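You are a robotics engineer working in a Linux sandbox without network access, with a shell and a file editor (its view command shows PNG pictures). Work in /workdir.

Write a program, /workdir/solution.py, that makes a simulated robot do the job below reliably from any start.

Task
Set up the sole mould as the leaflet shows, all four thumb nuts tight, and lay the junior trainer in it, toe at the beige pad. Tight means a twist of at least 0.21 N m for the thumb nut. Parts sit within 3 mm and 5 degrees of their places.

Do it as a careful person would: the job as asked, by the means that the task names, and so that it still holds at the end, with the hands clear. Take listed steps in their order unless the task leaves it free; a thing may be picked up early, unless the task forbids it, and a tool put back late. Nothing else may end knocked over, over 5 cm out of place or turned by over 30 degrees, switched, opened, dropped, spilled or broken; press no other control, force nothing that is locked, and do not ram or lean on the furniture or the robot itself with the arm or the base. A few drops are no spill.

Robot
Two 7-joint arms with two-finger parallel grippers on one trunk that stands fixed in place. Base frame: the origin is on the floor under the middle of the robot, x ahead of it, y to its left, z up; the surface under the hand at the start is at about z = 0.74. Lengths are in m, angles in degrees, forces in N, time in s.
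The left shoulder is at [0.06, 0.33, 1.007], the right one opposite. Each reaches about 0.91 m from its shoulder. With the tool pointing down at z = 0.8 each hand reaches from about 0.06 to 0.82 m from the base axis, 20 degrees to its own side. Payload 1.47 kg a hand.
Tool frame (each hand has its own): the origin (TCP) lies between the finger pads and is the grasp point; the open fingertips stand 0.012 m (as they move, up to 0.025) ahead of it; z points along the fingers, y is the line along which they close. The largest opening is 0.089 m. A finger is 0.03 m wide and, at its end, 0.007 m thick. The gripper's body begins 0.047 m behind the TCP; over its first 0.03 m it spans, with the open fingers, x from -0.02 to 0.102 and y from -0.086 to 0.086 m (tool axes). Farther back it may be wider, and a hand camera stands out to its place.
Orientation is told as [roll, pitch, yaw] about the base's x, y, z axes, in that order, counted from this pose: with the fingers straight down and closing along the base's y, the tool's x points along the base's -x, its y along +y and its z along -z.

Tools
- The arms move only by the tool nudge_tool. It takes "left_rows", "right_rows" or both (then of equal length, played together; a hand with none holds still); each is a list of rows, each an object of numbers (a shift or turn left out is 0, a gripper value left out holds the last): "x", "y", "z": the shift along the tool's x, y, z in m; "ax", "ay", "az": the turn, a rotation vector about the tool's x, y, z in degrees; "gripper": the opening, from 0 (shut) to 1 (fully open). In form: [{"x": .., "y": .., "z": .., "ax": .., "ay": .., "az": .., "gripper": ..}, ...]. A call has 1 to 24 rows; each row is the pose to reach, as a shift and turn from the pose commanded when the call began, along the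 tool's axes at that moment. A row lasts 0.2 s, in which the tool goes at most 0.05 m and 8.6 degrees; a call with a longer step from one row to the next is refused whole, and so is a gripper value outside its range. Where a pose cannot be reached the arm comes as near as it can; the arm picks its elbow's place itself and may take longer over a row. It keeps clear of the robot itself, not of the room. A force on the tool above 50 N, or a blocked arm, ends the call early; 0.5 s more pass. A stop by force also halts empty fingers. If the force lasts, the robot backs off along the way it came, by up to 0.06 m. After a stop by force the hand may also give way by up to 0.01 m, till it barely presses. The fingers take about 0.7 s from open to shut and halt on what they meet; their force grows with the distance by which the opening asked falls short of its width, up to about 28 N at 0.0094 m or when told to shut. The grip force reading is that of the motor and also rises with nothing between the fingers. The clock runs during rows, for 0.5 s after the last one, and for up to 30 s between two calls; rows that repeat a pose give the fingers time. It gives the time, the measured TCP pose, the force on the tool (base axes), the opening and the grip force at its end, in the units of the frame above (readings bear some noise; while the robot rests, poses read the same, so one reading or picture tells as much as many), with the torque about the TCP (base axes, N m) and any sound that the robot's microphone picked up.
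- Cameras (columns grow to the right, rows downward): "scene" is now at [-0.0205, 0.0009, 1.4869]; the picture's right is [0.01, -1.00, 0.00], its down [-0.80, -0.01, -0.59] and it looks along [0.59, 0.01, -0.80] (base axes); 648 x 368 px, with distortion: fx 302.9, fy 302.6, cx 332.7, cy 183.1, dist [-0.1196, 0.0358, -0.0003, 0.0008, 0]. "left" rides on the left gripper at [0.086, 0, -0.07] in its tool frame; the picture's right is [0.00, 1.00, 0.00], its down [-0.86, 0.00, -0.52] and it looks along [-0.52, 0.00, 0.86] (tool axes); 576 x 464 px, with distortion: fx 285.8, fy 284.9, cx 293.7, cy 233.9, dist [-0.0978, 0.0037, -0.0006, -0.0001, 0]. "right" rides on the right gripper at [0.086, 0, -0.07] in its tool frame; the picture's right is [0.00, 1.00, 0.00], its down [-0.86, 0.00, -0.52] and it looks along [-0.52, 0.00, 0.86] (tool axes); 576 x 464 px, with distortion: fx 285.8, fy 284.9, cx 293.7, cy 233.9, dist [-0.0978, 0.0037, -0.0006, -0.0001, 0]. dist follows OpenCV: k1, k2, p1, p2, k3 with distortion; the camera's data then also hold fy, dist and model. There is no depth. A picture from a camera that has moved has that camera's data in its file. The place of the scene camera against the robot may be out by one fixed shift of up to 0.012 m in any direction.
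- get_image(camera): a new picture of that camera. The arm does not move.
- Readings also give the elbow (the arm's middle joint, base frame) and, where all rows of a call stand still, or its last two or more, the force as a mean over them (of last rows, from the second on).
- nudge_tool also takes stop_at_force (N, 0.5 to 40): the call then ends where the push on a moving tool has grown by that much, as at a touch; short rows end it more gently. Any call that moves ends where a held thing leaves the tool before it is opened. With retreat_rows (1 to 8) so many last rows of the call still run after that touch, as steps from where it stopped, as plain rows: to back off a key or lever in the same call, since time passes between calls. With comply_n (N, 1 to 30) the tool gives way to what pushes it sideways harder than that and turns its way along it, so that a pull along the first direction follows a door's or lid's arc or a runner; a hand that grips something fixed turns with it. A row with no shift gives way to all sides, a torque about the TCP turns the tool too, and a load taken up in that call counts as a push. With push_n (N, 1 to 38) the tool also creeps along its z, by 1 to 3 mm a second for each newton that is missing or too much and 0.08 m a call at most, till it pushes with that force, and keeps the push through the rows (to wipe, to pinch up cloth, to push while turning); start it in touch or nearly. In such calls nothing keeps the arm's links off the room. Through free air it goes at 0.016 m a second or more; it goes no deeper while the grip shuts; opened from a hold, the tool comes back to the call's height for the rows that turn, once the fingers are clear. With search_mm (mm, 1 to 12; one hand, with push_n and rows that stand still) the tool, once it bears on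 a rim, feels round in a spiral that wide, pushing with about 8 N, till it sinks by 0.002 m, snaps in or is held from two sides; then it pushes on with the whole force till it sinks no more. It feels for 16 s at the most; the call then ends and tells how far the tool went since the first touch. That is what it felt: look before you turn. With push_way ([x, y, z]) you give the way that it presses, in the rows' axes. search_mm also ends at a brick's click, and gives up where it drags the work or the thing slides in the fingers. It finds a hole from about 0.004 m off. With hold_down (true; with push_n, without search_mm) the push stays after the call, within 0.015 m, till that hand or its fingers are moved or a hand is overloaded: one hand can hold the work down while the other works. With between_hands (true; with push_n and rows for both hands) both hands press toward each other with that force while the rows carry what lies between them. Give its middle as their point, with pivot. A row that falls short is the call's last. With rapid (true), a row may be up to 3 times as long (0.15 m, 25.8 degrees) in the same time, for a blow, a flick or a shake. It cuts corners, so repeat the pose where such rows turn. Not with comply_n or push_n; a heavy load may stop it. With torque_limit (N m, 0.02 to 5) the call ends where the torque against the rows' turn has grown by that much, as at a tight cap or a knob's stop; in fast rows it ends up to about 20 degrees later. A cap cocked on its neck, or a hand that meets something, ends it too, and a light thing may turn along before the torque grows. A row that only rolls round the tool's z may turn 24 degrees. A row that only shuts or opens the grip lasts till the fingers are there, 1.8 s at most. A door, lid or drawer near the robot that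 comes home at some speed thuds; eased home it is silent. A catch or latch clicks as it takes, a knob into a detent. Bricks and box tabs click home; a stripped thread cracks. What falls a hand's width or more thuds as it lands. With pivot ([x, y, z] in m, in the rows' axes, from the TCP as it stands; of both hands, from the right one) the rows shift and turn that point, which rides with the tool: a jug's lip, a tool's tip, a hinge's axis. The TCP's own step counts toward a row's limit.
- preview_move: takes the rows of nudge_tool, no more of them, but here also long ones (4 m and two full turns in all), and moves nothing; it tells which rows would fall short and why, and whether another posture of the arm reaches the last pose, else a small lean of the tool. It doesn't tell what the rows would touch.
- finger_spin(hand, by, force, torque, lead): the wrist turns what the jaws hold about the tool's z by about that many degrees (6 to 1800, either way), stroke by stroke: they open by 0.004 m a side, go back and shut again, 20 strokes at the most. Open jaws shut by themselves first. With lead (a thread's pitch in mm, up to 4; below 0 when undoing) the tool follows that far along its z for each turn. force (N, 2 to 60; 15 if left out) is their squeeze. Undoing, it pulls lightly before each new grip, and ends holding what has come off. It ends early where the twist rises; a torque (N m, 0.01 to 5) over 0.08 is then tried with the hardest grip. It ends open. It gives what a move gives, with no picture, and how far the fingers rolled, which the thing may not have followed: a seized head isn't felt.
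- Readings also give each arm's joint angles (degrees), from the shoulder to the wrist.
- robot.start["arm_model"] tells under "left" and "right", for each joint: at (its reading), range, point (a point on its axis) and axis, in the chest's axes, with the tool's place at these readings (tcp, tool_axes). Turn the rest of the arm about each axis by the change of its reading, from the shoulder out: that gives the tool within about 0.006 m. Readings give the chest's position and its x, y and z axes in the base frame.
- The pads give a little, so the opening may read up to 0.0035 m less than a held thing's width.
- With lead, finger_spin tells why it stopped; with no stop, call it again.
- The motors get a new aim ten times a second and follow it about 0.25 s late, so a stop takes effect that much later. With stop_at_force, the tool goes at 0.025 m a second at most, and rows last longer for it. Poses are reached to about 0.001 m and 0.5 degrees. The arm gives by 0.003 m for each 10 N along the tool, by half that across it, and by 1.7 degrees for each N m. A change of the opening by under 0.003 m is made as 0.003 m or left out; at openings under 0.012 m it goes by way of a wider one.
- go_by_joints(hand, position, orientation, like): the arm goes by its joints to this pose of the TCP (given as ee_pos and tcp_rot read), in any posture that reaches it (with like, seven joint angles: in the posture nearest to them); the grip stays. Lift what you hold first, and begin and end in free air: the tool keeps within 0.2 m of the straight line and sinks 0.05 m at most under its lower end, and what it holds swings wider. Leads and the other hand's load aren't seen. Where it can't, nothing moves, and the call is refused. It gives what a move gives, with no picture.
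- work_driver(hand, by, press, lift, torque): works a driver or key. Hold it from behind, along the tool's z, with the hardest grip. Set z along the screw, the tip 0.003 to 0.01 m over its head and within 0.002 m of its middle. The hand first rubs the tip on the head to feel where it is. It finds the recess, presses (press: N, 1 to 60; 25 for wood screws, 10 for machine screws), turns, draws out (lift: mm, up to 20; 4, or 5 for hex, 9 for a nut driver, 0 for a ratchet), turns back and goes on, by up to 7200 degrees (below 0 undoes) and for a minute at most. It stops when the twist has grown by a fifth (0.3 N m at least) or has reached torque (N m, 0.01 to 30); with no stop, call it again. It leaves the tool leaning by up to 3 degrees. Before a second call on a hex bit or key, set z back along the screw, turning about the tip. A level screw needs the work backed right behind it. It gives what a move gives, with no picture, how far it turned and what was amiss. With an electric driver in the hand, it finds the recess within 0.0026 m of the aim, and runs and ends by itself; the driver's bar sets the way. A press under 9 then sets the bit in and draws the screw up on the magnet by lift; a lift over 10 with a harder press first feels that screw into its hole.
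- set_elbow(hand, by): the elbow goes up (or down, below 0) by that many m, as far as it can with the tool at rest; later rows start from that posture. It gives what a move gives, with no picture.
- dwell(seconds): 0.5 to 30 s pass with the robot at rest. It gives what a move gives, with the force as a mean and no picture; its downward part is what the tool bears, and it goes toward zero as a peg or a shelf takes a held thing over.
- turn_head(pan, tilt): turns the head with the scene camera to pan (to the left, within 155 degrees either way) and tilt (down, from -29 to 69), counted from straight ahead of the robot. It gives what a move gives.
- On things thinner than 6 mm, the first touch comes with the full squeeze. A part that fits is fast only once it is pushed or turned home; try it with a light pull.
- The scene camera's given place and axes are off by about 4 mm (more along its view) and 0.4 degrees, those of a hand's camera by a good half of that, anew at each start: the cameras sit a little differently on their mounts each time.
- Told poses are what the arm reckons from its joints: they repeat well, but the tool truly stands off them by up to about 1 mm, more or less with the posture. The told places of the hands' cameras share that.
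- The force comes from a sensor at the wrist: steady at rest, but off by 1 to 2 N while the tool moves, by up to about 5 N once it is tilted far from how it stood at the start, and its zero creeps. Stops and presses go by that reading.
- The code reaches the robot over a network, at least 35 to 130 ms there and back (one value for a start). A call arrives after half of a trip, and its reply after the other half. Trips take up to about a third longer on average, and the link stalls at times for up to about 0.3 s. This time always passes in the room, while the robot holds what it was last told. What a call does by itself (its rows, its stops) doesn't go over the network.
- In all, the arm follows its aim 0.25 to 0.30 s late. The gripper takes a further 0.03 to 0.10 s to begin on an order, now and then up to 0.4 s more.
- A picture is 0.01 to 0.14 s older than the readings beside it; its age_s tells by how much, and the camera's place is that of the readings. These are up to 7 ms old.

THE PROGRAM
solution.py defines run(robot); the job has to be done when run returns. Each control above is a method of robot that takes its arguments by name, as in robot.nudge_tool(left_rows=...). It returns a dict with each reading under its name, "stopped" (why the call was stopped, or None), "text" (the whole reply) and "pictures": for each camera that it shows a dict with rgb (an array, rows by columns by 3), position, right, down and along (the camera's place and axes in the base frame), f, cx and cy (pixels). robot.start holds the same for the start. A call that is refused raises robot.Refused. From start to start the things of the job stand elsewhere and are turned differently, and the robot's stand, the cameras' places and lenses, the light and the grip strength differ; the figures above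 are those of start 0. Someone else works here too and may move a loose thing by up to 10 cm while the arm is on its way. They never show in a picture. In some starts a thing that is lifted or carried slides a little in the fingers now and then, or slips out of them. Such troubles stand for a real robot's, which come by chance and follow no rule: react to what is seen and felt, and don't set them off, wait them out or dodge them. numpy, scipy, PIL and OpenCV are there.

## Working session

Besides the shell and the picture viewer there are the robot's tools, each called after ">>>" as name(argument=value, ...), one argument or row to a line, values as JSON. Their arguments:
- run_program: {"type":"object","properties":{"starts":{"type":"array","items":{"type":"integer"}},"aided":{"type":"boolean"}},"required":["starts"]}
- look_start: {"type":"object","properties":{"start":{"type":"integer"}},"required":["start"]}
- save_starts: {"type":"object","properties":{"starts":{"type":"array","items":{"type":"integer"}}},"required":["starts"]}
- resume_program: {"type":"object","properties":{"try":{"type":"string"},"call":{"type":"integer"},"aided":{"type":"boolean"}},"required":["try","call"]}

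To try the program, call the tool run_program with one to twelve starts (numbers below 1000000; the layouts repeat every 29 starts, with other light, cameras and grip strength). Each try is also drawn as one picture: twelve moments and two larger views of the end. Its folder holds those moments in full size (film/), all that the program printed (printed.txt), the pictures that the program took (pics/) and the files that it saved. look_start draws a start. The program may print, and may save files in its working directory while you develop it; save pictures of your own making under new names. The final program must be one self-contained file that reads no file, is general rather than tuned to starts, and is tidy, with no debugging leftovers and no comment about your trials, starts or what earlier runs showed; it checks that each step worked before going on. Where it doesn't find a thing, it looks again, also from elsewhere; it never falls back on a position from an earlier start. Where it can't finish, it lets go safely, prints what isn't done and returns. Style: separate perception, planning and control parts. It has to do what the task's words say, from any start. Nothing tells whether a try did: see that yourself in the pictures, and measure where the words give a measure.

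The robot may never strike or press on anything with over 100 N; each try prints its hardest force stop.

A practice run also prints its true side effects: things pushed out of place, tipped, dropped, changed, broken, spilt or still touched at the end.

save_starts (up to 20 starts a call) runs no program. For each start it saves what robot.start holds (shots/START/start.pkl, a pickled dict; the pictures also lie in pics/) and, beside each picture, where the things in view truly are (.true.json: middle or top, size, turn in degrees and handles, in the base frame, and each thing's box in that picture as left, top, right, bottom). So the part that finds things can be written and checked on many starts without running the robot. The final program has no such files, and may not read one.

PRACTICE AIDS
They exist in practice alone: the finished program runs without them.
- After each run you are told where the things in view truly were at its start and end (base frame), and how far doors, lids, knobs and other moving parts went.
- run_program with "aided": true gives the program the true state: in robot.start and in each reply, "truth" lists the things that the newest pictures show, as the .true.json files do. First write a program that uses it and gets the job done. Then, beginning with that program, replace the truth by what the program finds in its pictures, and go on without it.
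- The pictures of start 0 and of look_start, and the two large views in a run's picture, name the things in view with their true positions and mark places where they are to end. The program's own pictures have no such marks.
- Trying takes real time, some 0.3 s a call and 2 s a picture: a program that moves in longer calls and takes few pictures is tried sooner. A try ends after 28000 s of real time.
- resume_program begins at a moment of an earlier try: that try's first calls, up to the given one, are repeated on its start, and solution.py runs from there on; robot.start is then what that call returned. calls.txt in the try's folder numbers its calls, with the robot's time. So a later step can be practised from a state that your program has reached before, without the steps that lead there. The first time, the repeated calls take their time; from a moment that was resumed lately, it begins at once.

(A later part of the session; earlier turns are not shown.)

```bash
cd /workdir; cat dev/parts/c_perception.py
```

```text
# ======================================================================================
# Perception
# ======================================================================================

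# Colours as ranges of (warmth, greenness, brightness): log ratios against the table's colour.
COLOURS = {
    "brown": ((0.95, 1.8), (-0.5, -0.17), (-1.6, -0.2)),
    "steel": ((0.25, 0.66), (-0.07, 0.07), (-0.5, 1.0)),
    "grey": ((0.24, 0.5), (-0.1, 0.04), (-0.55, 0.3)),
    "beige": ((0.58, 0.95), (-0.03, 0.13), (-0.15, 0.8)),
    "yellow": ((1.1, 3.2), (0.22, 1.2), (0.02, 0.8)),
    "brass": ((0.8, 3.2), (0.12, 1.2), (-0.55, 0.8)),
    "last": ((0.3, 0.72), (0.04, 0.2), (-0.05, 0.9)),
    "dark": ((0.17, 0.6), (-0.14, 0.05), (-1.7, -0.25)),
    "wood": ((0.62, 1.2), (-0.11, 0.04), (-0.7, 0.15)),
    "paper": ((0.25, 0.62), (-0.08, 0.08), (-0.05, 1.0)),
    "table": ((-0.2, 0.15), (-0.08, 0.08), (-0.8, 0.4)),
}
GLOSSY = ("steel", "brass", "last", "beige", "paper")


class View:
    """One picture of a hand camera, with the camera's pose and what the gripper hides."""

    def __init__(self, picture, opening, mount=np.eye(4), table_colour=None):
        axes = np.column_stack([picture[name] for name in ("right", "down", "along")])
        self.told = make_pose(picture["position"], Rotation.from_matrix(axes).as_matrix())
        self.pose = self.told @ mount
        self.focal = np.array([picture["f"], picture.get("fy", picture["f"])])
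        self.centre = np.array([picture["cx"], picture["cy"]])
        self.distortion = np.array(picture.get("dist", np.zeros(5)), float)
        self.image = cv2.GaussianBlur(np.asarray(picture["rgb"], np.float32), (0, 0), 0.6)
        self.grain = np.median(np.linalg.norm(np.diff(self.image[::4], axis=1), axis=2))
        self.free = self._not_gripper(opening)
        self.table_colour = self._table_colour() if table_colour is None else table_colour
        red, green, blue = cv2.split(np.log((cv2.GaussianBlur(self.image, (0, 0), 0.6) + 1) / self.table_colour))
        self.tone = np.dstack([red - blue, green - (red + blue) / 2, green])
        self.masks = {}

    def _not_gripper(self, opening):
        lens = make_pose(CAMERA_PLACE, turn((0, -CAMERA_PITCH, 0)) @ turn((0, 0, 90)))
        hidden = np.zeros(self.image.shape[:2], np.uint8)
        for box in finger_boxes(opening):
            corners = apply(inverse(lens), list(itertools.product(*box.T)))
            corners[:, 2] = np.maximum(corners[:, 2], np.linalg.norm(corners[:, :2], axis=1) / 1.55)
            cv2.fillConvexPoly(hidden, cv2.convexHull(self._pixels(corners).round().astype(np.int32)), 1)
        hidden[int(self.centre[1] + 0.665 * self.focal[1]):] = 1
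        hidden[0] = hidden[:, 0] = hidden[:, -1] = 1
        return 1 - cv2.dilate(hidden, np.ones((11, 11), np.uint8))

    def _table_colour(self):
        red, green, blue = cv2.split(self.image + 1)
        table = (self.free > 0) & (blue > 1.15 * red) & (blue < 1.8 * red) & (blue > 1.03 * green) & (green > 60)
        return np.median(self.image[table if table.sum() > 500 else self.free > 0] + 1, axis=0)

    def _pixels(self, local):
        depth = np.maximum(local[..., 2], 1e-4)
        x, y = local[..., 0] / depth, local[..., 1] / depth
        k1, k2, p1, p2, k3 = self.distortion
        r2 = x * x + y * y
        gain = 1 + r2 * (k1 + r2 * (k2 + r2 * k3))
        bent = np.stack([x * gain + 2 * p1 * x * y + p2 * (r2 + 2 * x * x),
                         y * gain + p1 * (r2 + 2 * y * y) + 2 * p2 * x * y], -1)
        return np.where((r2 < 2.6)[..., None], bent * self.focal + self.centre, -99.0)

    def project(self, points):
        return self._pixels((points - self.pose[:3, 3]) @ self.pose[:3, :3])

    def shows(self, points):
        return sample(self.free, self.project(points), cv2.INTER_NEAREST) > 0

    def mask(self, colour):
        if colour not in self.masks:
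            inside = cv2.inRange(self.tone, *np.array(COLOURS[colour]).T.copy())
            if colour in GLOSSY:
                inside |= cv2.inRange(self.image, (225, 225, 225), (256, 256, 256))
            self.masks[colour] = (inside & self.free).astype(np.float32)
        return self.masks[colour]

    def share(self, colour, points):
        """The share of the points in view that have this colour."""
        return sample(self.mask(colour), self.project(points)).sum() / max(self.shows(points).sum(), 1)

    def match_edges(self, points, tangents, reach):
        """For each model point, the picture's edge across it: (found, normal, offset in pixels)."""
        pixels = self.project(points)
        along = unit(self.project(points + 1e-4 * tangents) - pixels)
        normal = along[:, ::-1] * (1, -1)
        steps = np.arange(-reach - 1, reach + 1.01, 0.25)
        across = pixels[:, None] + normal[:, None] * steps[:, None]
        profile = sum(sample(self.image, across + k * along[:, None], cv2.INTER_CUBIC) for k in (-1, 0, 1)) / 3
        slope = np.linalg.norm(profile[:, 4:] - profile[:, :-4], axis=2)
        before, here, after, steps = slope[:, :-2], slope[:, 1:-1], slope[:, 2:], steps[3:-3]
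        merit = np.minimum(here, 25) * np.exp(-0.85 * (steps / reach) ** 2) * ((here >= before) & (here > after))
        best = np.arange(len(points)), merit.argmax(1)
        bend = np.minimum(before[best] - 2 * here[best] + after[best], -1e-6)
        offset = steps[best[1]] + np.clip(0.125 * (before[best] - after[best]) / bend, -0.25, 0.25)
        return self.shows(points) & (merit[best] > 0) & (here[best] > 1.5 + 2.3 * self.grain), normal, offset

    def edge_equations(self, edges, pose, reach):
        """Which model points are matched, where they are, how their offsets follow them, offsets and weights."""
        points = apply(pose, edges[:, :3])
        found, normal, offset = self.match_edges(points, edges[:, 3:] @ pose[:3, :3].T, reach)
        points, normal, offset = points[found], normal[found], offset[found]
        pixels = self.project(points)
        slopes = np.column_stack([((self.project(points + step) - pixels) * normal).sum(1) / 1e-5
                                  for step in np.eye(3) * 1e-5])
        weight = (np.abs(slopes).max(1, initial=0) < 1e5) / np.sqrt(1 + (4 * offset / reach) ** 2) / (0.6 * reach)
        return found, points, slopes, offset, weight


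@dataclass(eq=False)
class Sighting:
    """A thing, its pose, and how well the pictures bear that out."""
    shape: Shape
    pose: np.ndarray
    support: float = 0.0      # share of its visible edges that the picture has
    shown: float = 0.0        # share of its edges that is in view
    warp: tuple = (0, 0)

    @property
    def place(self):
        return self.pose[:3, 3]

    def room(self, points):
        return self.shape.room(apply(inverse(self.pose), points))


def motion_rows(points, slopes, frame):
    """How edge offsets follow a shift (mm) and turn (degrees) of the points in the given frame."""
    local, slopes = apply(inverse(frame), points), slopes @ frame[:3, :3]
    return np.hstack([slopes * MM, np.cross(local, slopes) * np.radians(1)])


def motion_pose(motion):
    return make_pose(motion[:3] * MM, turn(motion[3:]))


def seen_edges(shape, pose, view, warp=(0, 0), pads=None):
    """The shape's edges for this view, and how they move with each part of the warp.

    The warp's first part (mm) swells the outlines, as bevels and glare do; its second (per cent)
    squashes the thing toward the middle between the pads, whose pose is given in its own frame.
    """
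    edges = shape.edges_from(apply(inverse(pose), view.pose[:3, 3]), aloft=pads is not None)
    fields = np.zeros((2, len(edges), 3))
    if shape is not MOULD:
        fields[0] = np.cross(edges[:, 3:], UP) * MM
    if pads is not None and shape.soft:
        fields[1] = -0.01 * np.outer((edges[:, :3] - pads[:3, 3]) @ pads[:3, 1], pads[:3, 1])
    edges[:, :3] += np.tensordot(warp, fields, 1)
    return edges, fields


def fit_pose(shape, pose, views, spread, start=np.zeros(6), reaches=(5, 4, 3, 2, 1.5, 1.5), pads=None):
    """Moves a pose until the shape's edges lie on those of the pictures.

    The spread says how far it may go (mm, then degrees) along and about its own axes, or for a
    held thing those of the pads.
    """
    frame = pose @ make_pose(UP * shape.top) if pads is None else pads
    local, spread = inverse(frame) @ pose, np.r_[spread, 0.25, 3.0]
    pads = None if pads is None else inverse(local)
    motion = np.r_[start, 0.0, 2.5 * shape.soft]
    for reach in reaches:
        moved = frame @ motion_pose(motion[:6])
        pose = moved @ local
        rows, targets = [np.diag(1 / spread)], [-motion / spread]
        for view in views:
            edges, fields = seen_edges(shape, pose, view, motion[6:], pads)
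            found, points, slopes, offset, weight = view.edge_equations(edges, pose, reach)
            warping = (fields[:, found] * (slopes @ pose[:3, :3])).sum(2).T
            moving = motion_rows(points, slopes, make_pose(moved[:3, 3], frame[:3, :3]))
            rows.append(np.hstack([moving, warping]) * weight[:, None])
            targets.append(offset * weight)
        motion += np.linalg.lstsq(np.vstack(rows), np.concatenate(targets), rcond=None)[0]
        motion[6] = np.clip(motion[6], -0.5, 0.3)
    return judge(shape, frame @ motion_pose(motion[:6]) @ local, views, motion[6:], pads)


def judge(shape, pose, views, warp=(0, 0), pads=None):
    """How well the edges of the pictures bear out the shape at this pose."""
    rim = np.arange(len(shape.edges)) < shape.rim_count
    hits, seen, shown = np.zeros(len(rim)), np.zeros(len(rim)), 0.0
    for view in views:
        edges = seen_edges(shape, pose, view, warp, pads)[0][:len(rim)]
        points = apply(pose, edges[:, :3])
        found, _, offset = view.match_edges(points, edges[:, 3:] @ pose[:3, :3].T, 2.5)
        leeway = np.maximum(0.8, 0.00045 * view.focal[0] / np.linalg.norm(points - view.pose[:3, 3], axis=1))
        hits += found & (np.abs(offset) < leeway)
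        seen += view.shows(points)
        shown = max(shown, view.shows(points).mean())
    support = hits[rim].sum() / max(seen[rim].sum(), 1)
    if seen[~rim].sum() >= 5:
        support = 0.6 * support + 0.4 * hits[~rim].sum() / seen[~rim].sum()
    return Sighting(shape, pose, support, shown, warp)


def level_grid(low, high, cell, z):
    xs, ys = (np.arange(low[k], high[k], cell) for k in (0, 1))
    return np.dstack(np.meshgrid(xs, ys) + (np.full((len(ys), len(xs)), z),))


class Overhead:
    """A picture redrawn as seen from above on a level plane, as colour and edge-direction layers."""

    def __init__(self, view, colour, z, low, high, cell):
        self.low, self.cell = np.asarray(low, float), cell
        counts = np.ceil((np.asarray(high) - low) / cell).astype(int)
        corner = self.low - cell / 4
        pixels = view.project(level_grid(corner, corner + (counts - 0.25) * cell, cell / 2, z))
        image = cv2.GaussianBlur(sample(view.image, pixels), (0, 0), 0.8)
        free = sample(view.free, pixels, cv2.INTER_NEAREST).astype(np.float32)
        dx, dy = (cv2.Sobel(image, cv2.CV_32F, *order) / 8 for order in ((1, 0), (0, 1)))
        strength = (dx * dx + dy * dy).sum(2) + 40
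        inner = cv2.erode(free, np.ones((7, 7), np.uint8))
        layers = np.dstack([sample(view.mask(colour), pixels) + 0.25 * (1 - free),
                            inner * (dx * dx - dy * dy).sum(2) / strength,
                            inner * (2 * dx * dy).sum(2) / strength])
        self.layers = cv2.GaussianBlur(cv2.resize(layers, tuple(counts), interpolation=cv2.INTER_AREA), (0, 0), 0.7)

    def template(self, shape, yaw):
        half = int(shape.radius / self.cell) + 4
        rotation = turn(UP * yaw)[:2, :2]
        face = np.zeros((2 * half + 1, 2 * half + 1), np.uint8)
        cv2.fillPoly(face, [np.round((rim @ rotation.T * MM / self.cell + half) * 16).astype(np.int32)
                            for rim in [shape.outline] + shape.holes], 1, shift=4)
        around = cv2.dilate(face, np.ones((5, 5), np.uint8)) - face
        template = np.zeros(face.shape + (3,), np.float32)
        template[..., 0] = face / face.sum() - 0.7 * around / around.sum()
        edges = shape.edges[np.abs(shape.edges[:, 2] - shape.top) < 0.011]
        columns, rows = np.round(edges[:, :2] @ rotation.T / self.cell + half).astype(int).T
        angle = 2 * (np.arctan2(edges[:, 4], edges[:, 3]) + np.radians(yaw + 90))
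        np.add.at(template[..., 1], (rows, columns), np.cos(angle) / len(edges))
        np.add.at(template[..., 2], (rows, columns), np.sin(angle) / len(edges))
        return template

    def best_places(self, shape, count):
        """The best matches of the shape's top face, as (score, x, y, yaw)."""
        span = 360 / shape.symmetry if shape.symmetry else 1
        yaws = np.linspace(0, span, int(span / np.degrees(2.2 * self.cell / shape.radius)) + 1, endpoint=False)
        score, angle = np.full(self.layers.shape[:2], -1.0, np.float32), np.zeros(self.layers.shape[:2])
        for yaw in yaws:
            template = self.template(shape, yaw)
            padded = cv2.copyMakeBorder(self.layers, *[len(template) // 2] * 4, cv2.BORDER_CONSTANT)
            match = cv2.matchTemplate(padded, template, cv2.TM_CCORR)
            angle[match > score] = yaw
            score = np.maximum(score, match)
        places = []
        while len(places) < count and score.max() > 0.65:
            row, column = np.unravel_index(score.argmax(), score.shape)
            places.append((score.max(), *(self.low + np.array([column, row]) * self.cell), angle[row, column]))
            cv2.circle(score, (int(column), int(row)), int(0.014 / self.cell), -1.0, -1)
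        return places


ON_TABLE = (20, 20, 0.4, 0.3, 0.3, 20)
ON_RAILS = (20, 20, 12, 12, 12, 20)
FAIR_SUPPORT = 0.55
GOOD_SUPPORT = 0.7
SURE_SUPPORT = 0.9
WIDE_REACHES = (9, 7, 5, 4, 3, 2, 1.5, 1.5)


def best_fit(fits):
    """The first of the fits that is sure, or else the best of them."""
    tried = []
    for fit in fits:
        tried.append(fit)
        if fit.support > SURE_SUPPORT:
            break
    return max(tried, key=lambda fit: fit.support)


def settle(shape, pose, views):
    """Fits a thing that lies about at this pose; a plate is tried askew as well."""
    if not shape.tilts:
        return fit_pose(shape, pose, views, ON_TABLE)
    starts = [(0, 0, 0, 0, 0, 0), (0, 0, -12, 0, 0, 0)]
    starts += [(0, 0, 0, x, y, 0) for x, y in ((9, 0), (-9, 0), (0, 9), (0, -9))]
    eye, middle = views[0].pose[:3, 3], apply(pose, UP * shape.top)
    sightings = []
    for start in starts:
        along_ray = (middle - eye) / (middle - eye)[2] * start[2]
        start = np.r_[along_ray @ pose[:3, :3], start[3:]]
        sightings.append(fit_pose(shape, pose, views, ON_RAILS, start=start, reaches=WIDE_REACHES))
    return max(sightings, key=lambda sighting: sighting.support)


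def patches(shape, view, z, near, within, known):
    """Boxes on the level z round patches of the shape's colour that no known thing accounts for."""
    cell = 0.004
    grid = level_grid(near - within - shape.radius, near + within + shape.radius, cell, z)
    coloured = sample(view.mask(shape.colour), view.project(grid)) > 0.5
    for thing in known:
        coloured[coloured] = thing.room(grid[coloured] * (1, 1, 0) + UP * TABLE_Z) > 0
    labels = cv2.connectedComponents(cv2.dilate(coloured.astype(np.uint8), np.ones((3, 3), np.uint8)))[1]
    least = 0.3 * cv2.contourArea(shape.outline.astype(np.float32)) * (MM / cell) ** 2
    margin = 0.012 + np.linalg.norm(shape.face[:, :2].mean(0))
    for label in np.nonzero(np.bincount(labels[coloured]) > least)[0]:
        places = grid[coloured & (labels == label), :2]
        yield places.min(0) - margin, places.max(0) + margin


def detect(shape, view, count=1, near=None, within=0.42, floor=TABLE_Z, known=(), least=GOOD_SUPPORT):
    """Finds up to so many things of this shape that stand on the floor, best first."""
    floor = floor + (0.012 if shape.tilts else 0.0)
    near = view.pose[:2, 3] if near is None else np.asarray(near)[:2]
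    cell = np.clip(shape.radius / 32, 0.0012, 0.004)
    places = []
    for low, high in patches(shape, view, floor + shape.top, near, within, known):
        places += Overhead(view, shape.colour, floor + shape.top, low, high, cell).best_places(shape, count + 1)
    sightings = [settle(shape, flat_pose(x, y, floor, yaw), [view])
                 for _, x, y, yaw in sorted(places, reverse=True)[:count + 2]]
    for sighting in sightings:
        sighting.support *= min(1.0, view.share(shape.colour, apply(sighting.pose, shape.face)) / 0.6)
    return distinct([s for s in sightings if s.support > least and s.shown > 0.55
                     and np.linalg.norm(s.place[:2] - near) < within
                     and not any(overlap(s, thing) for thing in known)])[:count]


def overlap(first, second):
    """Whether two sightings claim the same space."""
    small, large = sorted((first, second), key=lambda sighting: sighting.shape.extent)
    return np.mean(large.room(apply(small.pose, small.shape.face * (1, 1, 0.3))) < 0.5) > 0.35


def distinct(sightings):
    """Of sightings that claim the same space, keeps the best."""
    kept = []
    for sighting in sorted(sightings, key=lambda s: -s.support * (0.6 + 0.4 * s.shown)):
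        if not any(overlap(sighting, other) for other in kept):
            kept.append(sighting)
    return kept


def find_mould(view):
    """The mould in a picture of a camera that is not yet set right, or None."""
    found = [sighting for offset in (0, -0.006, 0.006)
             for sighting in detect(MOULD, view, floor=TABLE_Z + offset, least=0.4)]
    return max(found, key=lambda sighting: sighting.support, default=None)


def solve_mount(views, apparent, frame):
    """The camera's mounting error and the mould's pose that best explain where it appears in each view."""
    spread = np.array([3, 3, 5, 0.3, 0.3, 0.3, 10, 10, 0.7, 0.05, 0.05, 3])
    motion = np.zeros(12)
    for _ in range(3):
        pose = frame @ motion_pose(motion[6:])
        rows, targets = [np.diag(1 / spread)], [-motion / spread]
        for view, seen in zip(views, apparent):
            view.pose = view.told @ motion_pose(motion[:6])
            matched = view.pose @ seen
            _, points, slopes, offset, weight = view.edge_equations(MOULD.edges, matched, 1.5)
            offset += (slopes * (points - apply(pose @ inverse(matched), points))).sum(1)
            both = np.hstack([-motion_rows(points, slopes, view.pose), motion_rows(points, slopes, pose)])
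            rows.append(both * weight[:, None])
            targets.append(offset * weight)
        motion += np.linalg.lstsq(np.vstack(rows), np.concatenate(targets), rcond=None)[0]
    return motion_pose(motion[:6]), frame @ motion_pose(motion[6:])


def calibrate(views, rough):
    """From views of the mould at several turns of the hand: the camera's mounting error and the mould."""
    mount, pose = make_pose(UP * (rough[2, 3] - TABLE_Z)), flat_pose(*rough[:2, 3], TABLE_Z, yaw_of(rough))
    for shifts in ((-5, 0, 5), (-3, 0, 3), (-1, 1)):
        starts = [(x, y, (x - y) / 2, 0, 0, 0) for x, y in itertools.product(shifts, repeat=2)]
        fits = []
        for view in views:
            view.pose = view.told @ mount
            fits.append(best_fit(fit_pose(MOULD, pose, [view], (20, 20, 10, 0.2, 0.2, 2), start=start,
                                          reaches=(7, 6, 5, 4, 3, 2, 2)) for start in starts))
        good = [(view, inverse(view.pose) @ fit.pose) for view, fit in zip(views, fits)
                if fit.support > 0.8 * max(fit.support for fit in fits)]
        mount, pose = solve_mount(*zip(*good), flat_pose(*pose[:2, 3], TABLE_Z, yaw_of(pose)))
        for view in views:
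            view.pose = view.told @ mount
        mould = max((judge(MOULD, pose @ flat_pose(0, 0, 0, yaw), views) for yaw in (0, 180)),
                    key=lambda way: way.support)
        pose = mould.pose
    return mount, mould


def votes(views, colour, grid, known=()):
    """For each point of a grid, the share of the views that see it in this colour."""
    seen = sum(view.shows(grid).astype(float) for view in views)
    share = sum(sample(view.mask(colour), view.project(grid)) for view in views) / np.maximum(seen, 1)
    for thing in known:
        share[thing.room(grid * (1, 1, 0) + UP * TABLE_Z) < 2] = 0
    return share


def find_leaflet(views, mould):
    """The leaflet's board, which hides the table beyond the mould and leans back from its foot."""
    local = level_grid((-0.6, 0.185), (0.6, 0.4), 0.004, 0.0)
    grid = apply(mould.pose, local)
    hidden = (votes(views, "table", grid) < 0.3).astype(np.uint8)
    labels = cv2.connectedComponents(cv2.morphologyEx(hidden, cv2.MORPH_OPEN, np.ones((13, 13), np.uint8)))[1]
    paper = np.bincount(labels.ravel(), (votes(views, "paper", grid) * (labels > 0)).ravel())
    if paper.max() < 300:
        return []
    board = labels == paper.argmax()
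    columns = np.nonzero(board.any(0))[0]
    foot = local[board.argmax(0)[columns], columns, :2]
    dx, dy, x, y = cv2.fitLine(foot.astype(np.float32), cv2.DIST_L1, 0, 0.001, 0.001).ravel()
    ends = foot[np.abs(foot[:, 1] - y - (foot[:, 0] - x) * dy / dx) < 0.02, 0]
    middle = (ends.min() + ends.max()) / 2
    hinge = flat_pose(middle, y + (middle - x) * dy / dx, 0, np.degrees(np.arctan(dy / dx)))
    pose = mould.pose @ hinge @ make_pose(rotation=turn((LEAFLET_SLOPE, 0, 0))) @ flat_pose(0, 0.16, 0)
    return [Sighting(Shape("leaflet", "paper", 6, oblong(0, 0, np.ptp(ends) / MM + 16, 330)), pose)]


def find_rails(views, grid, known):
    """The wooden rails that the clamp plates may lie on."""
    wood = (votes(views, "wood", grid + UP * 0.01, known) > 0.4).astype(np.uint8)
    rails = []
    for contour in cv2.findContours(wood, cv2.RETR_EXTERNAL, cv2.CHAIN_APPROX_SIMPLE)[0]:
        if cv2.contourArea(contour) > 12:
            outline = grid[contour[:, 0, 1], contour[:, 0, 0], :2]
            middle = outline.mean(0)
            shape = Shape("rail", "wood", 12, oblong(0, 0, 10, 10), bulk=[((outline - middle) / MM, 12)])
            rails.append(Sighting(shape, flat_pose(*middle, TABLE_Z)))
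    return rails


def follow_up(thing, view, floor):
    """A closer fit of a thing that lies about where it is believed to; flat on the floor, if that suits."""
    shape, pose = thing.shape, thing.pose
    if shape.tilts or tilt_of(pose) > 2.5 or abs(pose[2, 3] - floor) > 0.003:
        free = fit_pose(shape, pose, [view], ON_RAILS, reaches=WIDE_REACHES)
        pose = free.pose
        if tilt_of(pose) > 1.5 or abs(pose[2, 3] - floor) > 0.002:
            return free
    flat = flat_pose(*pose[:2, 3], floor, yaw_of(pose))
    return best_fit(fit_pose(shape, flat, [view], (20, 20, 0.1 + 5 * shape.extent, 0.1, 0.1, 20), reaches=reaches)
                    for reaches in (WIDE_REACHES[2:], (14, 12) + WIDE_REACHES))


def stray(shape, pose, other):
    """How far the thing's rim is, at the most, from where it would be in the other pose."""
    rim = shape.edges[:shape.rim_count, :3] * (1, 1, 0)
    return min(np.linalg.norm(apply(pose, rim) - apply(alike, rim), axis=1).max()
               for alike in (shape.alike(other) if shape.symmetry else [make_pose(other[:3, 3], pose[:3, :3])]))


def find_held(shape, taken, tool, view):
    """A thing between the fingers, and whether it has slid or swung from the pose it was taken in."""
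    pads = make_pose(apply(tool, UP * 0.018), tool[:3, :3] @ turn((0, -slant_of(tool), 0)))
    droop = 12 * shape.extent
    firm = fit_pose(shape, taken, [view], (1, 0.6, 0.15, 0.2, droop, 1.5), reaches=(5, 4, 3, 2, 1.5), pads=pads)
    if firm.support > GOOD_SUPPORT and abs((firm.place - taken[:3, 3]) @ pads[:3, 0]) < 0.0018:
        return firm, False
    slides = itertools.product((0, 5, -5), (0, 3, 6, 10, -4), (0, 7, -7, 15, -15, 25, -25))
    starts = sorted(((x, 0, z, 0, swing, 0) for x, z, swing in slides),
                    key=lambda start: np.linalg.norm(np.multiply(start, (3, 0, 1, 0, 0.5, 0))))
    slid = best_fit(fit_pose(shape, taken, [view], (1, 0.6, 5, 0.2, 8, 1.5), start, WIDE_REACHES, pads)
                    for start in starts)
    return (slid, True) if slid.support > max(firm.support - 0.03, FAIR_SUPPORT) else (firm, False)


def find_resting(shape, pose, views):
    """The thing, if it rests in this pose or within the play of a seat; otherwise None."""
    fit = fit_pose(shape, pose, views, (1.5, 1.5, 0.15 + 6 * shape.extent, 0.2, 0.2, 2), reaches=(5, 4, 3, 2, 1.5))
    near = np.linalg.norm(fit.place - pose[:3, 3]) < 0.003 and gap(fit.pose, pose)[1] < 4.5
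    return fit if near and fit.support > FAIR_SUPPORT else None


def find_about(shape, pose, views):
    """From views at several angles, a thing that is roughly at this pose but may be higher or askew."""
    starts = [(0, 0, z, x, y, 0) for x, y in ((0, 0), (7, 0), (-7, 0), (0, 7), (0, -7)) for z in (0, 5, -5, 10)]
    return best_fit(fit_pose(shape, pose, views, (8, 8, 8, 8, 8, 8), start, WIDE_REACHES) for start in starts)


class Scene:
    """What is known of the table and of the things on it."""

    def __init__(self, views, moulds):
        self.moulds = {hand: mould.pose for hand, mould in moulds.items()}     # as each hand measures it
        mould = moulds[HANDS[0]]
        self.fixtures = [mould] + find_leaflet(views, mould)
        self.loose, self.fitted = [], {}
        self.take_in(views)
        self.grid = level_grid((0.3, -0.7), (1.0, 0.7), 0.004, TABLE_Z)
        self.rails = find_rails(views, self.grid, self.things)
        self.table = votes(views, "table", self.grid) > 0.3
        for thing in self.loose:
            self.table |= thing.room(self.grid) < 6

    @property
    def things(self):
        return self.fixtures + self.loose + list(self.fitted.values())

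    def obstacles(self, without=None):
        return [thing for thing in self.things + self.rails if thing is not without]

    def missing(self, shape):
        return STOCK[shape] - sum(thing.shape is shape for thing in self.things)

    def fit(self, thing, seat, pose):
        if thing in self.loose:
            self.loose.remove(thing)
        thing.pose, self.fitted[seat] = pose, thing

    def check_seats(self, view, hand, seats):
        """Takes note of missing things that turn out to be in their seats."""
        for seat in seats:
            if self.missing(seat.shape) and seat not in self.fitted:
                pose = self.moulds[hand] @ seat.pose
                thing = find_resting(seat.shape, pose, [view])
                if thing and thing.support > GOOD_SUPPORT and thing.shown > 0.6:
                    self.fit(thing, seat, pose)

    def take_in(self, views, near=None, within=0.42):
        """Looks in the pictures for whatever is not accounted for."""
        for shape in STOCK:
            found, count = [], self.missing(shape)
            for view in views:
                if sum(s.support > SURE_SUPPORT and s.shown > 0.9 for s in found) < count:
                    found = distinct(found + detect(shape, view, count, near, within, known=self.things))
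            self.loose += found[:count]

    def check_up(self, view, target, floor):
        """Brings the loose things round the target up to date, and looks again for those that have gone."""
        before = len(self.loose)
        for thing in list(self.loose):
            shape, face = thing.shape, apply(thing.pose, thing.shape.face)
            if np.linalg.norm(thing.place - target.place) > 0.12 + shape.extent or view.shows(face).mean() < 0.4:
                continue
            fit = follow_up(thing, view, floor)
            if fit.support > (GOOD_SUPPORT if thing is target else SURE_SUPPORT):
                thing.pose = fit.pose
            elif thing is target or view.share("table", face) > 0.4:
                self.loose.remove(thing)
        if len(self.loose) < before:
            self.take_in([view], target.place, 0.25)
```

```bash
cd /workdir; cat dev/parts/d_kin.py dev/parts/e_planner.py
```

```text
# ======================================================================================
# Planning
# ======================================================================================

SHOULDERS = {"left": np.array([0.06, 0.33, 1.007]), "right": np.array([0.06, -0.33, 1.007])}
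UPPER_ARM, FOREARM = 0.2977, 0.3512
WRIST_BACK, WRIST_ASIDE = 0.247, 0.076      # the wrist's middle, from the TCP
REACH = 0.641                               # of the wrist's middle, from the shoulder


def lean_of(pose):
    """The level rotation vector that takes a tool pointing straight down to this direction."""
    axis = np.cross(-UP, pose[:3, 2])
    return unit(axis) * np.degrees(np.arctan2(np.linalg.norm(axis), -pose[2, 2]))


def wrist_of(hand, position, along):
    """The wrist's middle from the shoulder, and the direction across the tool away from the shoulder."""
    flange = position - WRIST_BACK * along - SHOULDERS[hand]
    outward = unit(flange - (flange * along).sum(-1, keepdims=True) * along)
    return flange - WRIST_ASIDE * outward, outward


def posture(hand, poses):
    """For tool poses: the arm's stretch (m), the wrist's bend and its roll (0 with the camera outward)."""
    across, along, position = poses[..., :3, 0], poses[..., :3, 2], poses[..., :3, 3]
    wrist, outward = wrist_of(hand, position, along)
    stretch = np.linalg.norm(wrist, axis=-1)
    corner = np.arccos(np.clip((FOREARM ** 2 + stretch ** 2 - UPPER_ARM ** 2) / (2 * FOREARM * stretch), -1, 1))
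    bend = np.degrees(np.arctan2((wrist * outward).sum(-1), (wrist * along).sum(-1)) - corner) - 12.7
    roll = np.degrees(np.arctan2((np.cross(outward, across) * along).sum(-1), (outward * across).sum(-1)))
    return stretch, bend, roll


def tool_pose(hand, position, lean=np.zeros(3), roll=0.0):
    along = turn(lean) @ -UP
    across = turn(along * roll) @ wrist_of(hand, np.asarray(position), along)[1]
    return make_pose(position, np.column_stack([across, np.cross(along, across), along]))


def within_reach(hand, pose):
    """The pose, drawn level toward the shoulder as far as the arm needs."""
    wrist = wrist_of(hand, pose[:3, 3], pose[:3, 2])[0]
    excess = np.linalg.norm(wrist[:2]) - np.sqrt((REACH + 0.003) ** 2 - wrist[2] ** 2)
    return shifted(pose, -unit(wrist * (1, 1, 0)) * max(excess, 0))


def sweep(hand, stops, roll, step=0.042, angle=7.5):
    """Rows through the stops, along which the wrist goes on from this roll without crossing its seam."""
    marks = []
    for before, stop in zip(stops[:1] + stops, stops):
        plain = posture(hand, stop)[2]
        roll = roll + wrap(plain - roll) if gap(before, stop)[1] < 15 else plain
        marks.append(np.r_[stop[:3, 3], lean_of(stop), roll])
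    rows = []
    for start, end in itertools.pairwise(marks):
        def poses(count):
            return [tool_pose(hand, mark[:3], mark[3:6], mark[6]) for mark in np.linspace(start, end, count + 1)]

        pace = max((np.array(gap(*pair)) / (step, angle)).max() for pair in itertools.pairwise(poses(6)))
        rows += [within_reach(hand, pose) for pose in poses(int(6 * pace) + 1)[1:]]
    return rows


def camera_above(x, y, height, heading):
    """A tool pose in which the free part of the picture looks straight down on (x, y)."""
    rotation = turn(UP * heading) @ turn((0, -15, 0)) @ np.diag([1.0, -1.0, -1.0])
    return make_pose(np.array([x, y, TABLE_Z + height]) - rotation @ CAMERA_PLACE, rotation)


def camera_toward(hand, point, distance, roll, lean):
    """A tool pose with the point amid the free part of the picture; a lean lifts the camera's side."""
    rotation = tool_pose(hand, point, roll=roll)[:3, :3] @ turn((0, lean, 0))
    sight = CAMERA_PLACE + distance * turn((0, -15, 0)) @ UP
    return make_pose(point - rotation @ sight, rotation)


def side_of(hand):
    return 1 if hand == "left" else -1


def parking_pose(hand):
    return tool_pose(hand, (0.51, 0.56 * side_of(hand), 1.03))


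def survey_poses(hand):
    """Views of this hand's half of the table, from its end to the middle."""
    side = side_of(hand)
    return [camera_above(0.6, side * y + 0.03, 0.38, 90 * side) for y in (0.52, 0.32, 0.12)]


def calibration_poses(hand, point):
    """Views of a point at very different rolls, leans and distances."""
    ways = ((0.24, 135, 0), (0.26, 70, 28), (0.21, 0, 0), (0.26, -70, 28), (0.24, -135, 0))
    return [camera_toward(hand, point, distance, roll * side_of(hand), lean) for distance, roll, lean in ways]


def search_poses(hand, point):
    """Views of a point from several sides."""
    ways = ((0.27, 0, 15), (0.25, 70, 5), (0.25, -70, 5))
    return [within_reach(hand, camera_toward(hand, point, *way)) for way in ways]


def table_poses(hand, close):
    """Views of this hand's half of the table that differ from those of the survey."""
    side = side_of(hand)
    if close:
        return [pose for x in (0.45, 0.75) for y in (0.12, 0.42)
                for pose in search_poses(hand, np.array([x, y * side, TABLE_Z]))[:2]]
    return [within_reach(hand, camera_above(0.62, side * y, 0.38, 70 * side)) for y in (0.62, 0.42, 0.22, 0.04)]


LEANS = (0, 8, -8, 16, -16, 24, -24, 32, -32, 40, -40, 48, -48, 55, -55)
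HOVER = 0.007           # above the guides, where a thing is lined up
LIFT = 0.04             # straight up from where it lay
LEAST_ROOM = 1.4
RELEASE = 0.006         # the fingers open by this much to let go


@dataclass(eq=False)
class Grip:
    pose: np.ndarray        # of the tool, in the thing's frame
    width: float
    lean: float = 0.0
    cost: float = 0.0


@cache
def grips(shape):
    """All ways to hold a shape: at each site, either way round, leaning about the line of closing."""
    outline = along_outline(shape.bulk[-1][0], 0, 0.5)[:, :3]
    pad = np.array([(x, 0, z) for x in range(-15, 16) for z in range(-39, 1)]) * MM
    found = []
    for site, side, lean in itertools.product(shape.sites, (-90, 90), LEANS):
        frame = flat_pose(site.x * MM, site.y * MM, site.low * MM, site.heading + side)
        rotation = turn((0, lean, 0)) @ HAND_DOWN
        along, _, height = rotation @ pad.T
        depth = shape.top - site.low * MM
        touching = along[height - height.min() <= depth]
        x, y, _ = apply(inverse(frame), outline).T
        between = y[(np.abs(x) <= np.ptp(touching) / 2) & (np.abs(y) <= site.span * MM / 2)]
        tip = np.array([-(touching.min() + touching.max()) / 2, (between.min() + between.max()) / 2, -height.min()])
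        pose = frame @ make_pose(tip - rotation[:, 2] * fingertip(np.ptp(between)), rotation)
        found.append(Grip(pose, np.ptp(between), lean, site.handicap + (lean / 30) ** 2 * (1 + 0.01 / depth)))
    return found


def strain(hand, poses, rise):
    """How awkward tool poses are, with the way straight up from them; infinite if out of reach."""
    stretch, bend, roll = posture(hand, poses)
    stretch = np.maximum(stretch, posture(hand, make_pose(UP * rise) @ poses)[0])
    cost = 0.8 * (roll / 160) ** 4 + 25 * np.maximum(stretch - 0.625, 0) + 0.3 * np.maximum(15 - bend, 0)
    return np.where((stretch < REACH) & (bend > 3) & (np.abs(roll) < 160), cost, np.inf)


def room_for(points, obstacles):
    """The least room (mm) between the points and the table or any obstacle."""
    least = min(FAR, 3 * (points[:, 2].min() - TABLE_Z) / MM)
    low, high = points.min(0), points.max(0)
    for thing in obstacles:
        reach = thing.shape.extent + FAR * MM
        top = thing.place[2] + thing.shape.top + 0.07 + reach * np.linalg.norm(thing.pose[2, :2])
        if low[2] < top and (low[:2] - reach < thing.place[:2]).all() and (thing.place[:2] < high[:2] + reach).all():
            least = min(least, thing.room(points[points[:, 2] < top]).min())
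    return least


def crowding(room):
    return 0.5 * max(4.5 - room, 0) if room >= LEAST_ROOM else np.inf


def take_room(scene, thing, tool, width):
    """The cost of reaching down to a thing among its neighbours, and the best opening for it."""
    shut = room_for(apply(tool, gripper_points(width)), scene.obstacles(without=thing))
    choices = []
    for extra, handicap in ((0.015, 0.0), (0.010, 0.3), (0.007, 0.6)):
        opening = min(width + extra, FULL_OPENING)
        room = min(shut, room_for(apply(tool, gripper_points(opening)), scene.obstacles()))
        choices.append((crowding(room) + handicap, opening))
        if room >= min(shut, 4.5):
            break
    return min(choices)


def put_room(scene, thing, tool, width):
    """The cost of letting go with the tool at this pose."""
    return crowding(min(room_for(apply(tool, gripper_points(opening)), scene.obstacles(without=thing))
                        for opening in (width, width + RELEASE)))


def cheapest(costs, extra_cost):
    """The index with the least sum of its cost and its extra cost, which is worked out sparingly."""
    best = np.inf, None
    for index in np.argsort(costs):
        if costs[index] >= best[0]:
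            break
        best = min(best, (costs[index] + extra_cost(index), index), key=lambda pair: pair[0])
    return best


@dataclass(eq=False)
class Plan:
    """How one hand takes a thing to a seat."""
    hand: str
    thing: Sighting
    grip: Grip
    pick: np.ndarray        # the tool's pose as it takes the thing
    opening: float
    seat: Seat
    goal: np.ndarray        # the thing's pose in the seat
    cost: float


def seat_poses(scene, hand, seats):
    return [(seat, goal) for seat in seats for goal in seat.shape.alike(scene.moulds[hand] @ seat.pose)]


def plan_put(scene, hand, thing, grip, seats, roll):
    """The best seat for a thing held in this grip, as (cost, seat, the thing's pose there), or None."""
    goals = seat_poses(scene, hand, seats)
    puts = np.array([goal for _, goal in goals]) @ grip.pose
    costs = strain(hand, puts, seats[0].entry + HOVER) + np.abs(posture(hand, puts)[2] - roll) / 400
    cost, best = cheapest(costs, lambda k: put_room(scene, thing, puts[k], grip.width))
    return None if best is None else (cost, *goals[best])


def plan_grip(scene, hand, thing, grip, seats, roll):
    """The best plan with this one grip, or None."""
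    picks = np.array(thing.shape.alike(thing.pose)) @ grip.pose
    costs = strain(hand, picks, LIFT) + np.abs(posture(hand, picks)[2] - roll) / 400
    cost, best = cheapest(costs, lambda k: take_room(scene, thing, picks[k], grip.width)[0])
    put = best is not None and plan_put(scene, hand, thing, grip, seats, posture(hand, picks[best])[2])
    if not put:
        return None
    opening = take_room(scene, thing, picks[best], grip.width)[1]
    return Plan(hand, thing, grip, picks[best], opening, put[1], put[2], grip.cost + cost + put[0])


def plan_direct(scene, things, seats, rolls, barred=()):
    """The best way to take one of the things to one of the seats; rolls holds the hands on offer."""
    shape = seats[0].shape
    tools = np.array([grip.pose for grip in grips(shape)])[:, None]
    choices, bounds, plans = [], [], {}
    for hand in rolls:
        goals = np.array([goal for _, goal in seat_poses(scene, hand, seats)])
        put = strain(hand, goals @ tools, seats[0].entry + HOVER).min(1)
        for thing in things:
            pick = strain(hand, np.array(shape.alike(thing.pose)) @ tools, LIFT).min(1)
            for grip, cost in zip(grips(shape), pick + put):
                if (hand, thing, grip) not in barred:
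                    choices.append((hand, thing, grip, seats, rolls[hand]))
                    bounds.append(grip.cost + cost)

    def surplus(index):
        plans[index] = plan_grip(scene, *choices[index])
        return plans[index].cost - bounds[index] if plans[index] else np.inf

    return plans.get(cheapest(bounds, surplus)[1])


def free_spots(scene, thing, near):
    """Places on the table with room for the thing however it is turned, the best first."""
    cell = scene.grid[0, 1, 0] - scene.grid[0, 0, 0]
    free = scene.table.copy()
    for other in scene.obstacles(without=thing):
        free &= other.room(scene.grid) > 2
    free = cv2.copyMakeBorder(free.astype(np.uint8), 1, 1, 1, 1, cv2.BORDER_CONSTANT)
    spare = cv2.distanceTransform(free, cv2.DIST_L2, 5)[1:-1, 1:-1] * cell - thing.shape.extent
    cost = np.linalg.norm(scene.grid[..., :2] - near[:2], axis=2) + 5 * np.maximum(0.03 - spare, 0)
    cost[spare < 0] = np.inf
    while np.isfinite(cost).any():
        spot = scene.grid[np.unravel_index(cost.argmin(), cost.shape)]
        yield spot
        cost[np.linalg.norm(scene.grid - spot, axis=2) < 0.06] = np.inf


def table_seat(scene, shape, spot, yaw):
    return Seat(shape, inverse(scene.moulds[HANDS[0]]) @ flat_pose(*spot, yaw))


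def table_yaws(shape):
    return np.arange(0, 360 / (shape.symmetry or 360), 30)


def plan_relay(scene, thing, seats, rolls, barred=()):
    """A plan that lays the thing on the table so that it can be taken to a seat from there."""
    shape, lies = thing.shape, thing.pose
    for spot in itertools.islice(free_spots(scene, thing, scene.fixtures[0].place - (0.06, 0, 0)), 8):
        plans = []
        for yaw in table_yaws(shape):
            first = plan_direct(scene, [thing], [table_seat(scene, shape, spot, yaw)], rolls, barred)
            thing.pose = flat_pose(*spot, yaw)
            onward = first and plan_direct(scene, [thing], seats, rolls)
            thing.pose = lies
            if onward:
                first.cost = 0.6 * first.cost + onward.cost + 3
                plans.append(first)
        if plans:
            return min(plans, key=lambda plan: plan.cost)
    return None


def plan_transfer(scene, seats, rolls, barred, choosy):
    """The next move toward filling the seats: straight there, or by way of the table if that is better."""
    things = [thing for thing in scene.loose if thing.shape is seats[0].shape]
    plans = [plan_direct(scene, things, seats, rolls, barred)]
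    if not plans[0] or choosy and plans[0].cost > 9:
        plans += [plan_relay(scene, thing, seats, rolls, barred) for thing in things]
    return min(filter(None, plans), key=lambda plan: plan.cost, default=None)


def plan_set_down(scene, hand, thing, grip, roll):
    """A place on the table near a thing that is held in this grip, as plan_put gives it."""
    for spot in itertools.islice(free_spots(scene, thing, thing.place), 25):
        spots = [table_seat(scene, thing.shape, spot, yaw) for yaw in table_yaws(thing.shape)]
        if put := plan_put(scene, hand, thing, grip, spots, roll):
            return put
    return None


def lifted_clear(pose, points, obstacles, room=24):
    """The tool's pose, raised until the points on the tool have this much room."""
    while room_for(apply(pose, points), obstacles) < room:
        pose = raised(pose, 0.004)
    return pose


def route(hand, start, goal, roll, points, obstacles):
    """Rows from start to goal that rise as far as the points on the tool need to pass over everything."""
    for z in np.arange(min(start[2, 3], goal[2, 3]), TABLE_Z + 0.36, 0.012):
        over = [within_reach(hand, raised(pose, max(z - pose[2, 3], 0))) for pose in (start, goal)]
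        if all(room_for(apply(row, points), obstacles) > 36 for row in over + sweep(hand, over, roll)):
            break
    return sweep(hand, [start, over[0], over[0], over[1], over[1], goal], roll)


def descent(height, entry):
    """Heights on the way down into a seat: close together where the thing may touch."""
    heights = []
    while height > 0.0005:
        near = min(abs(height - entry), height) < 0.005
        height = max(height - (0.002 if near else 0.004), 0.0)
        heights.append(height)
    return heights


@dataclass
class Strokes:
    """How a hand turns a nut: its grip, the heading at which a stroke begins, and the stroke's length."""
    hand: str
    grip: Grip
    heading: float
    length: float


def plan_strokes(scene, seat):
    """The hand and lean that turn the nut in this seat in the longest strokes."""
    headings, plans = np.arange(360, -360, -15), []
    for hand, grip in itertools.product(HANDS, grips(NUT)[:len(LEANS)]):
        tools = np.array([scene.moulds[hand] @ seat.pose @ flat_pose(0, 0, 0, yaw) @ grip.pose for yaw in headings])
        free = np.isfinite(strain(hand, tools, 0.02)) & (np.abs(posture(hand, tools)[2]) < 145)
        if abs(grip.lean) > 40 or free.sum() < 10:
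            continue
        for k in np.nonzero(free[:24])[0]:
            low = raised(tools[k], (NUT_DOWN - THREAD_START) * MM)
            free[k::24] = np.isfinite(put_room(scene, scene.fitted[seat], low, grip.width + 0.004))
        for first in range(24):
            length = min(30 * ((np.argmin(np.r_[free[first:], False]) - 1) // 2), 270)
            if length >= 60:
                plans.append((grip.cost + 240 / length, Strokes(hand, grip, headings[first], length)))
    return min(plans, key=lambda pair: pair[0], default=(0, None))[1]
```

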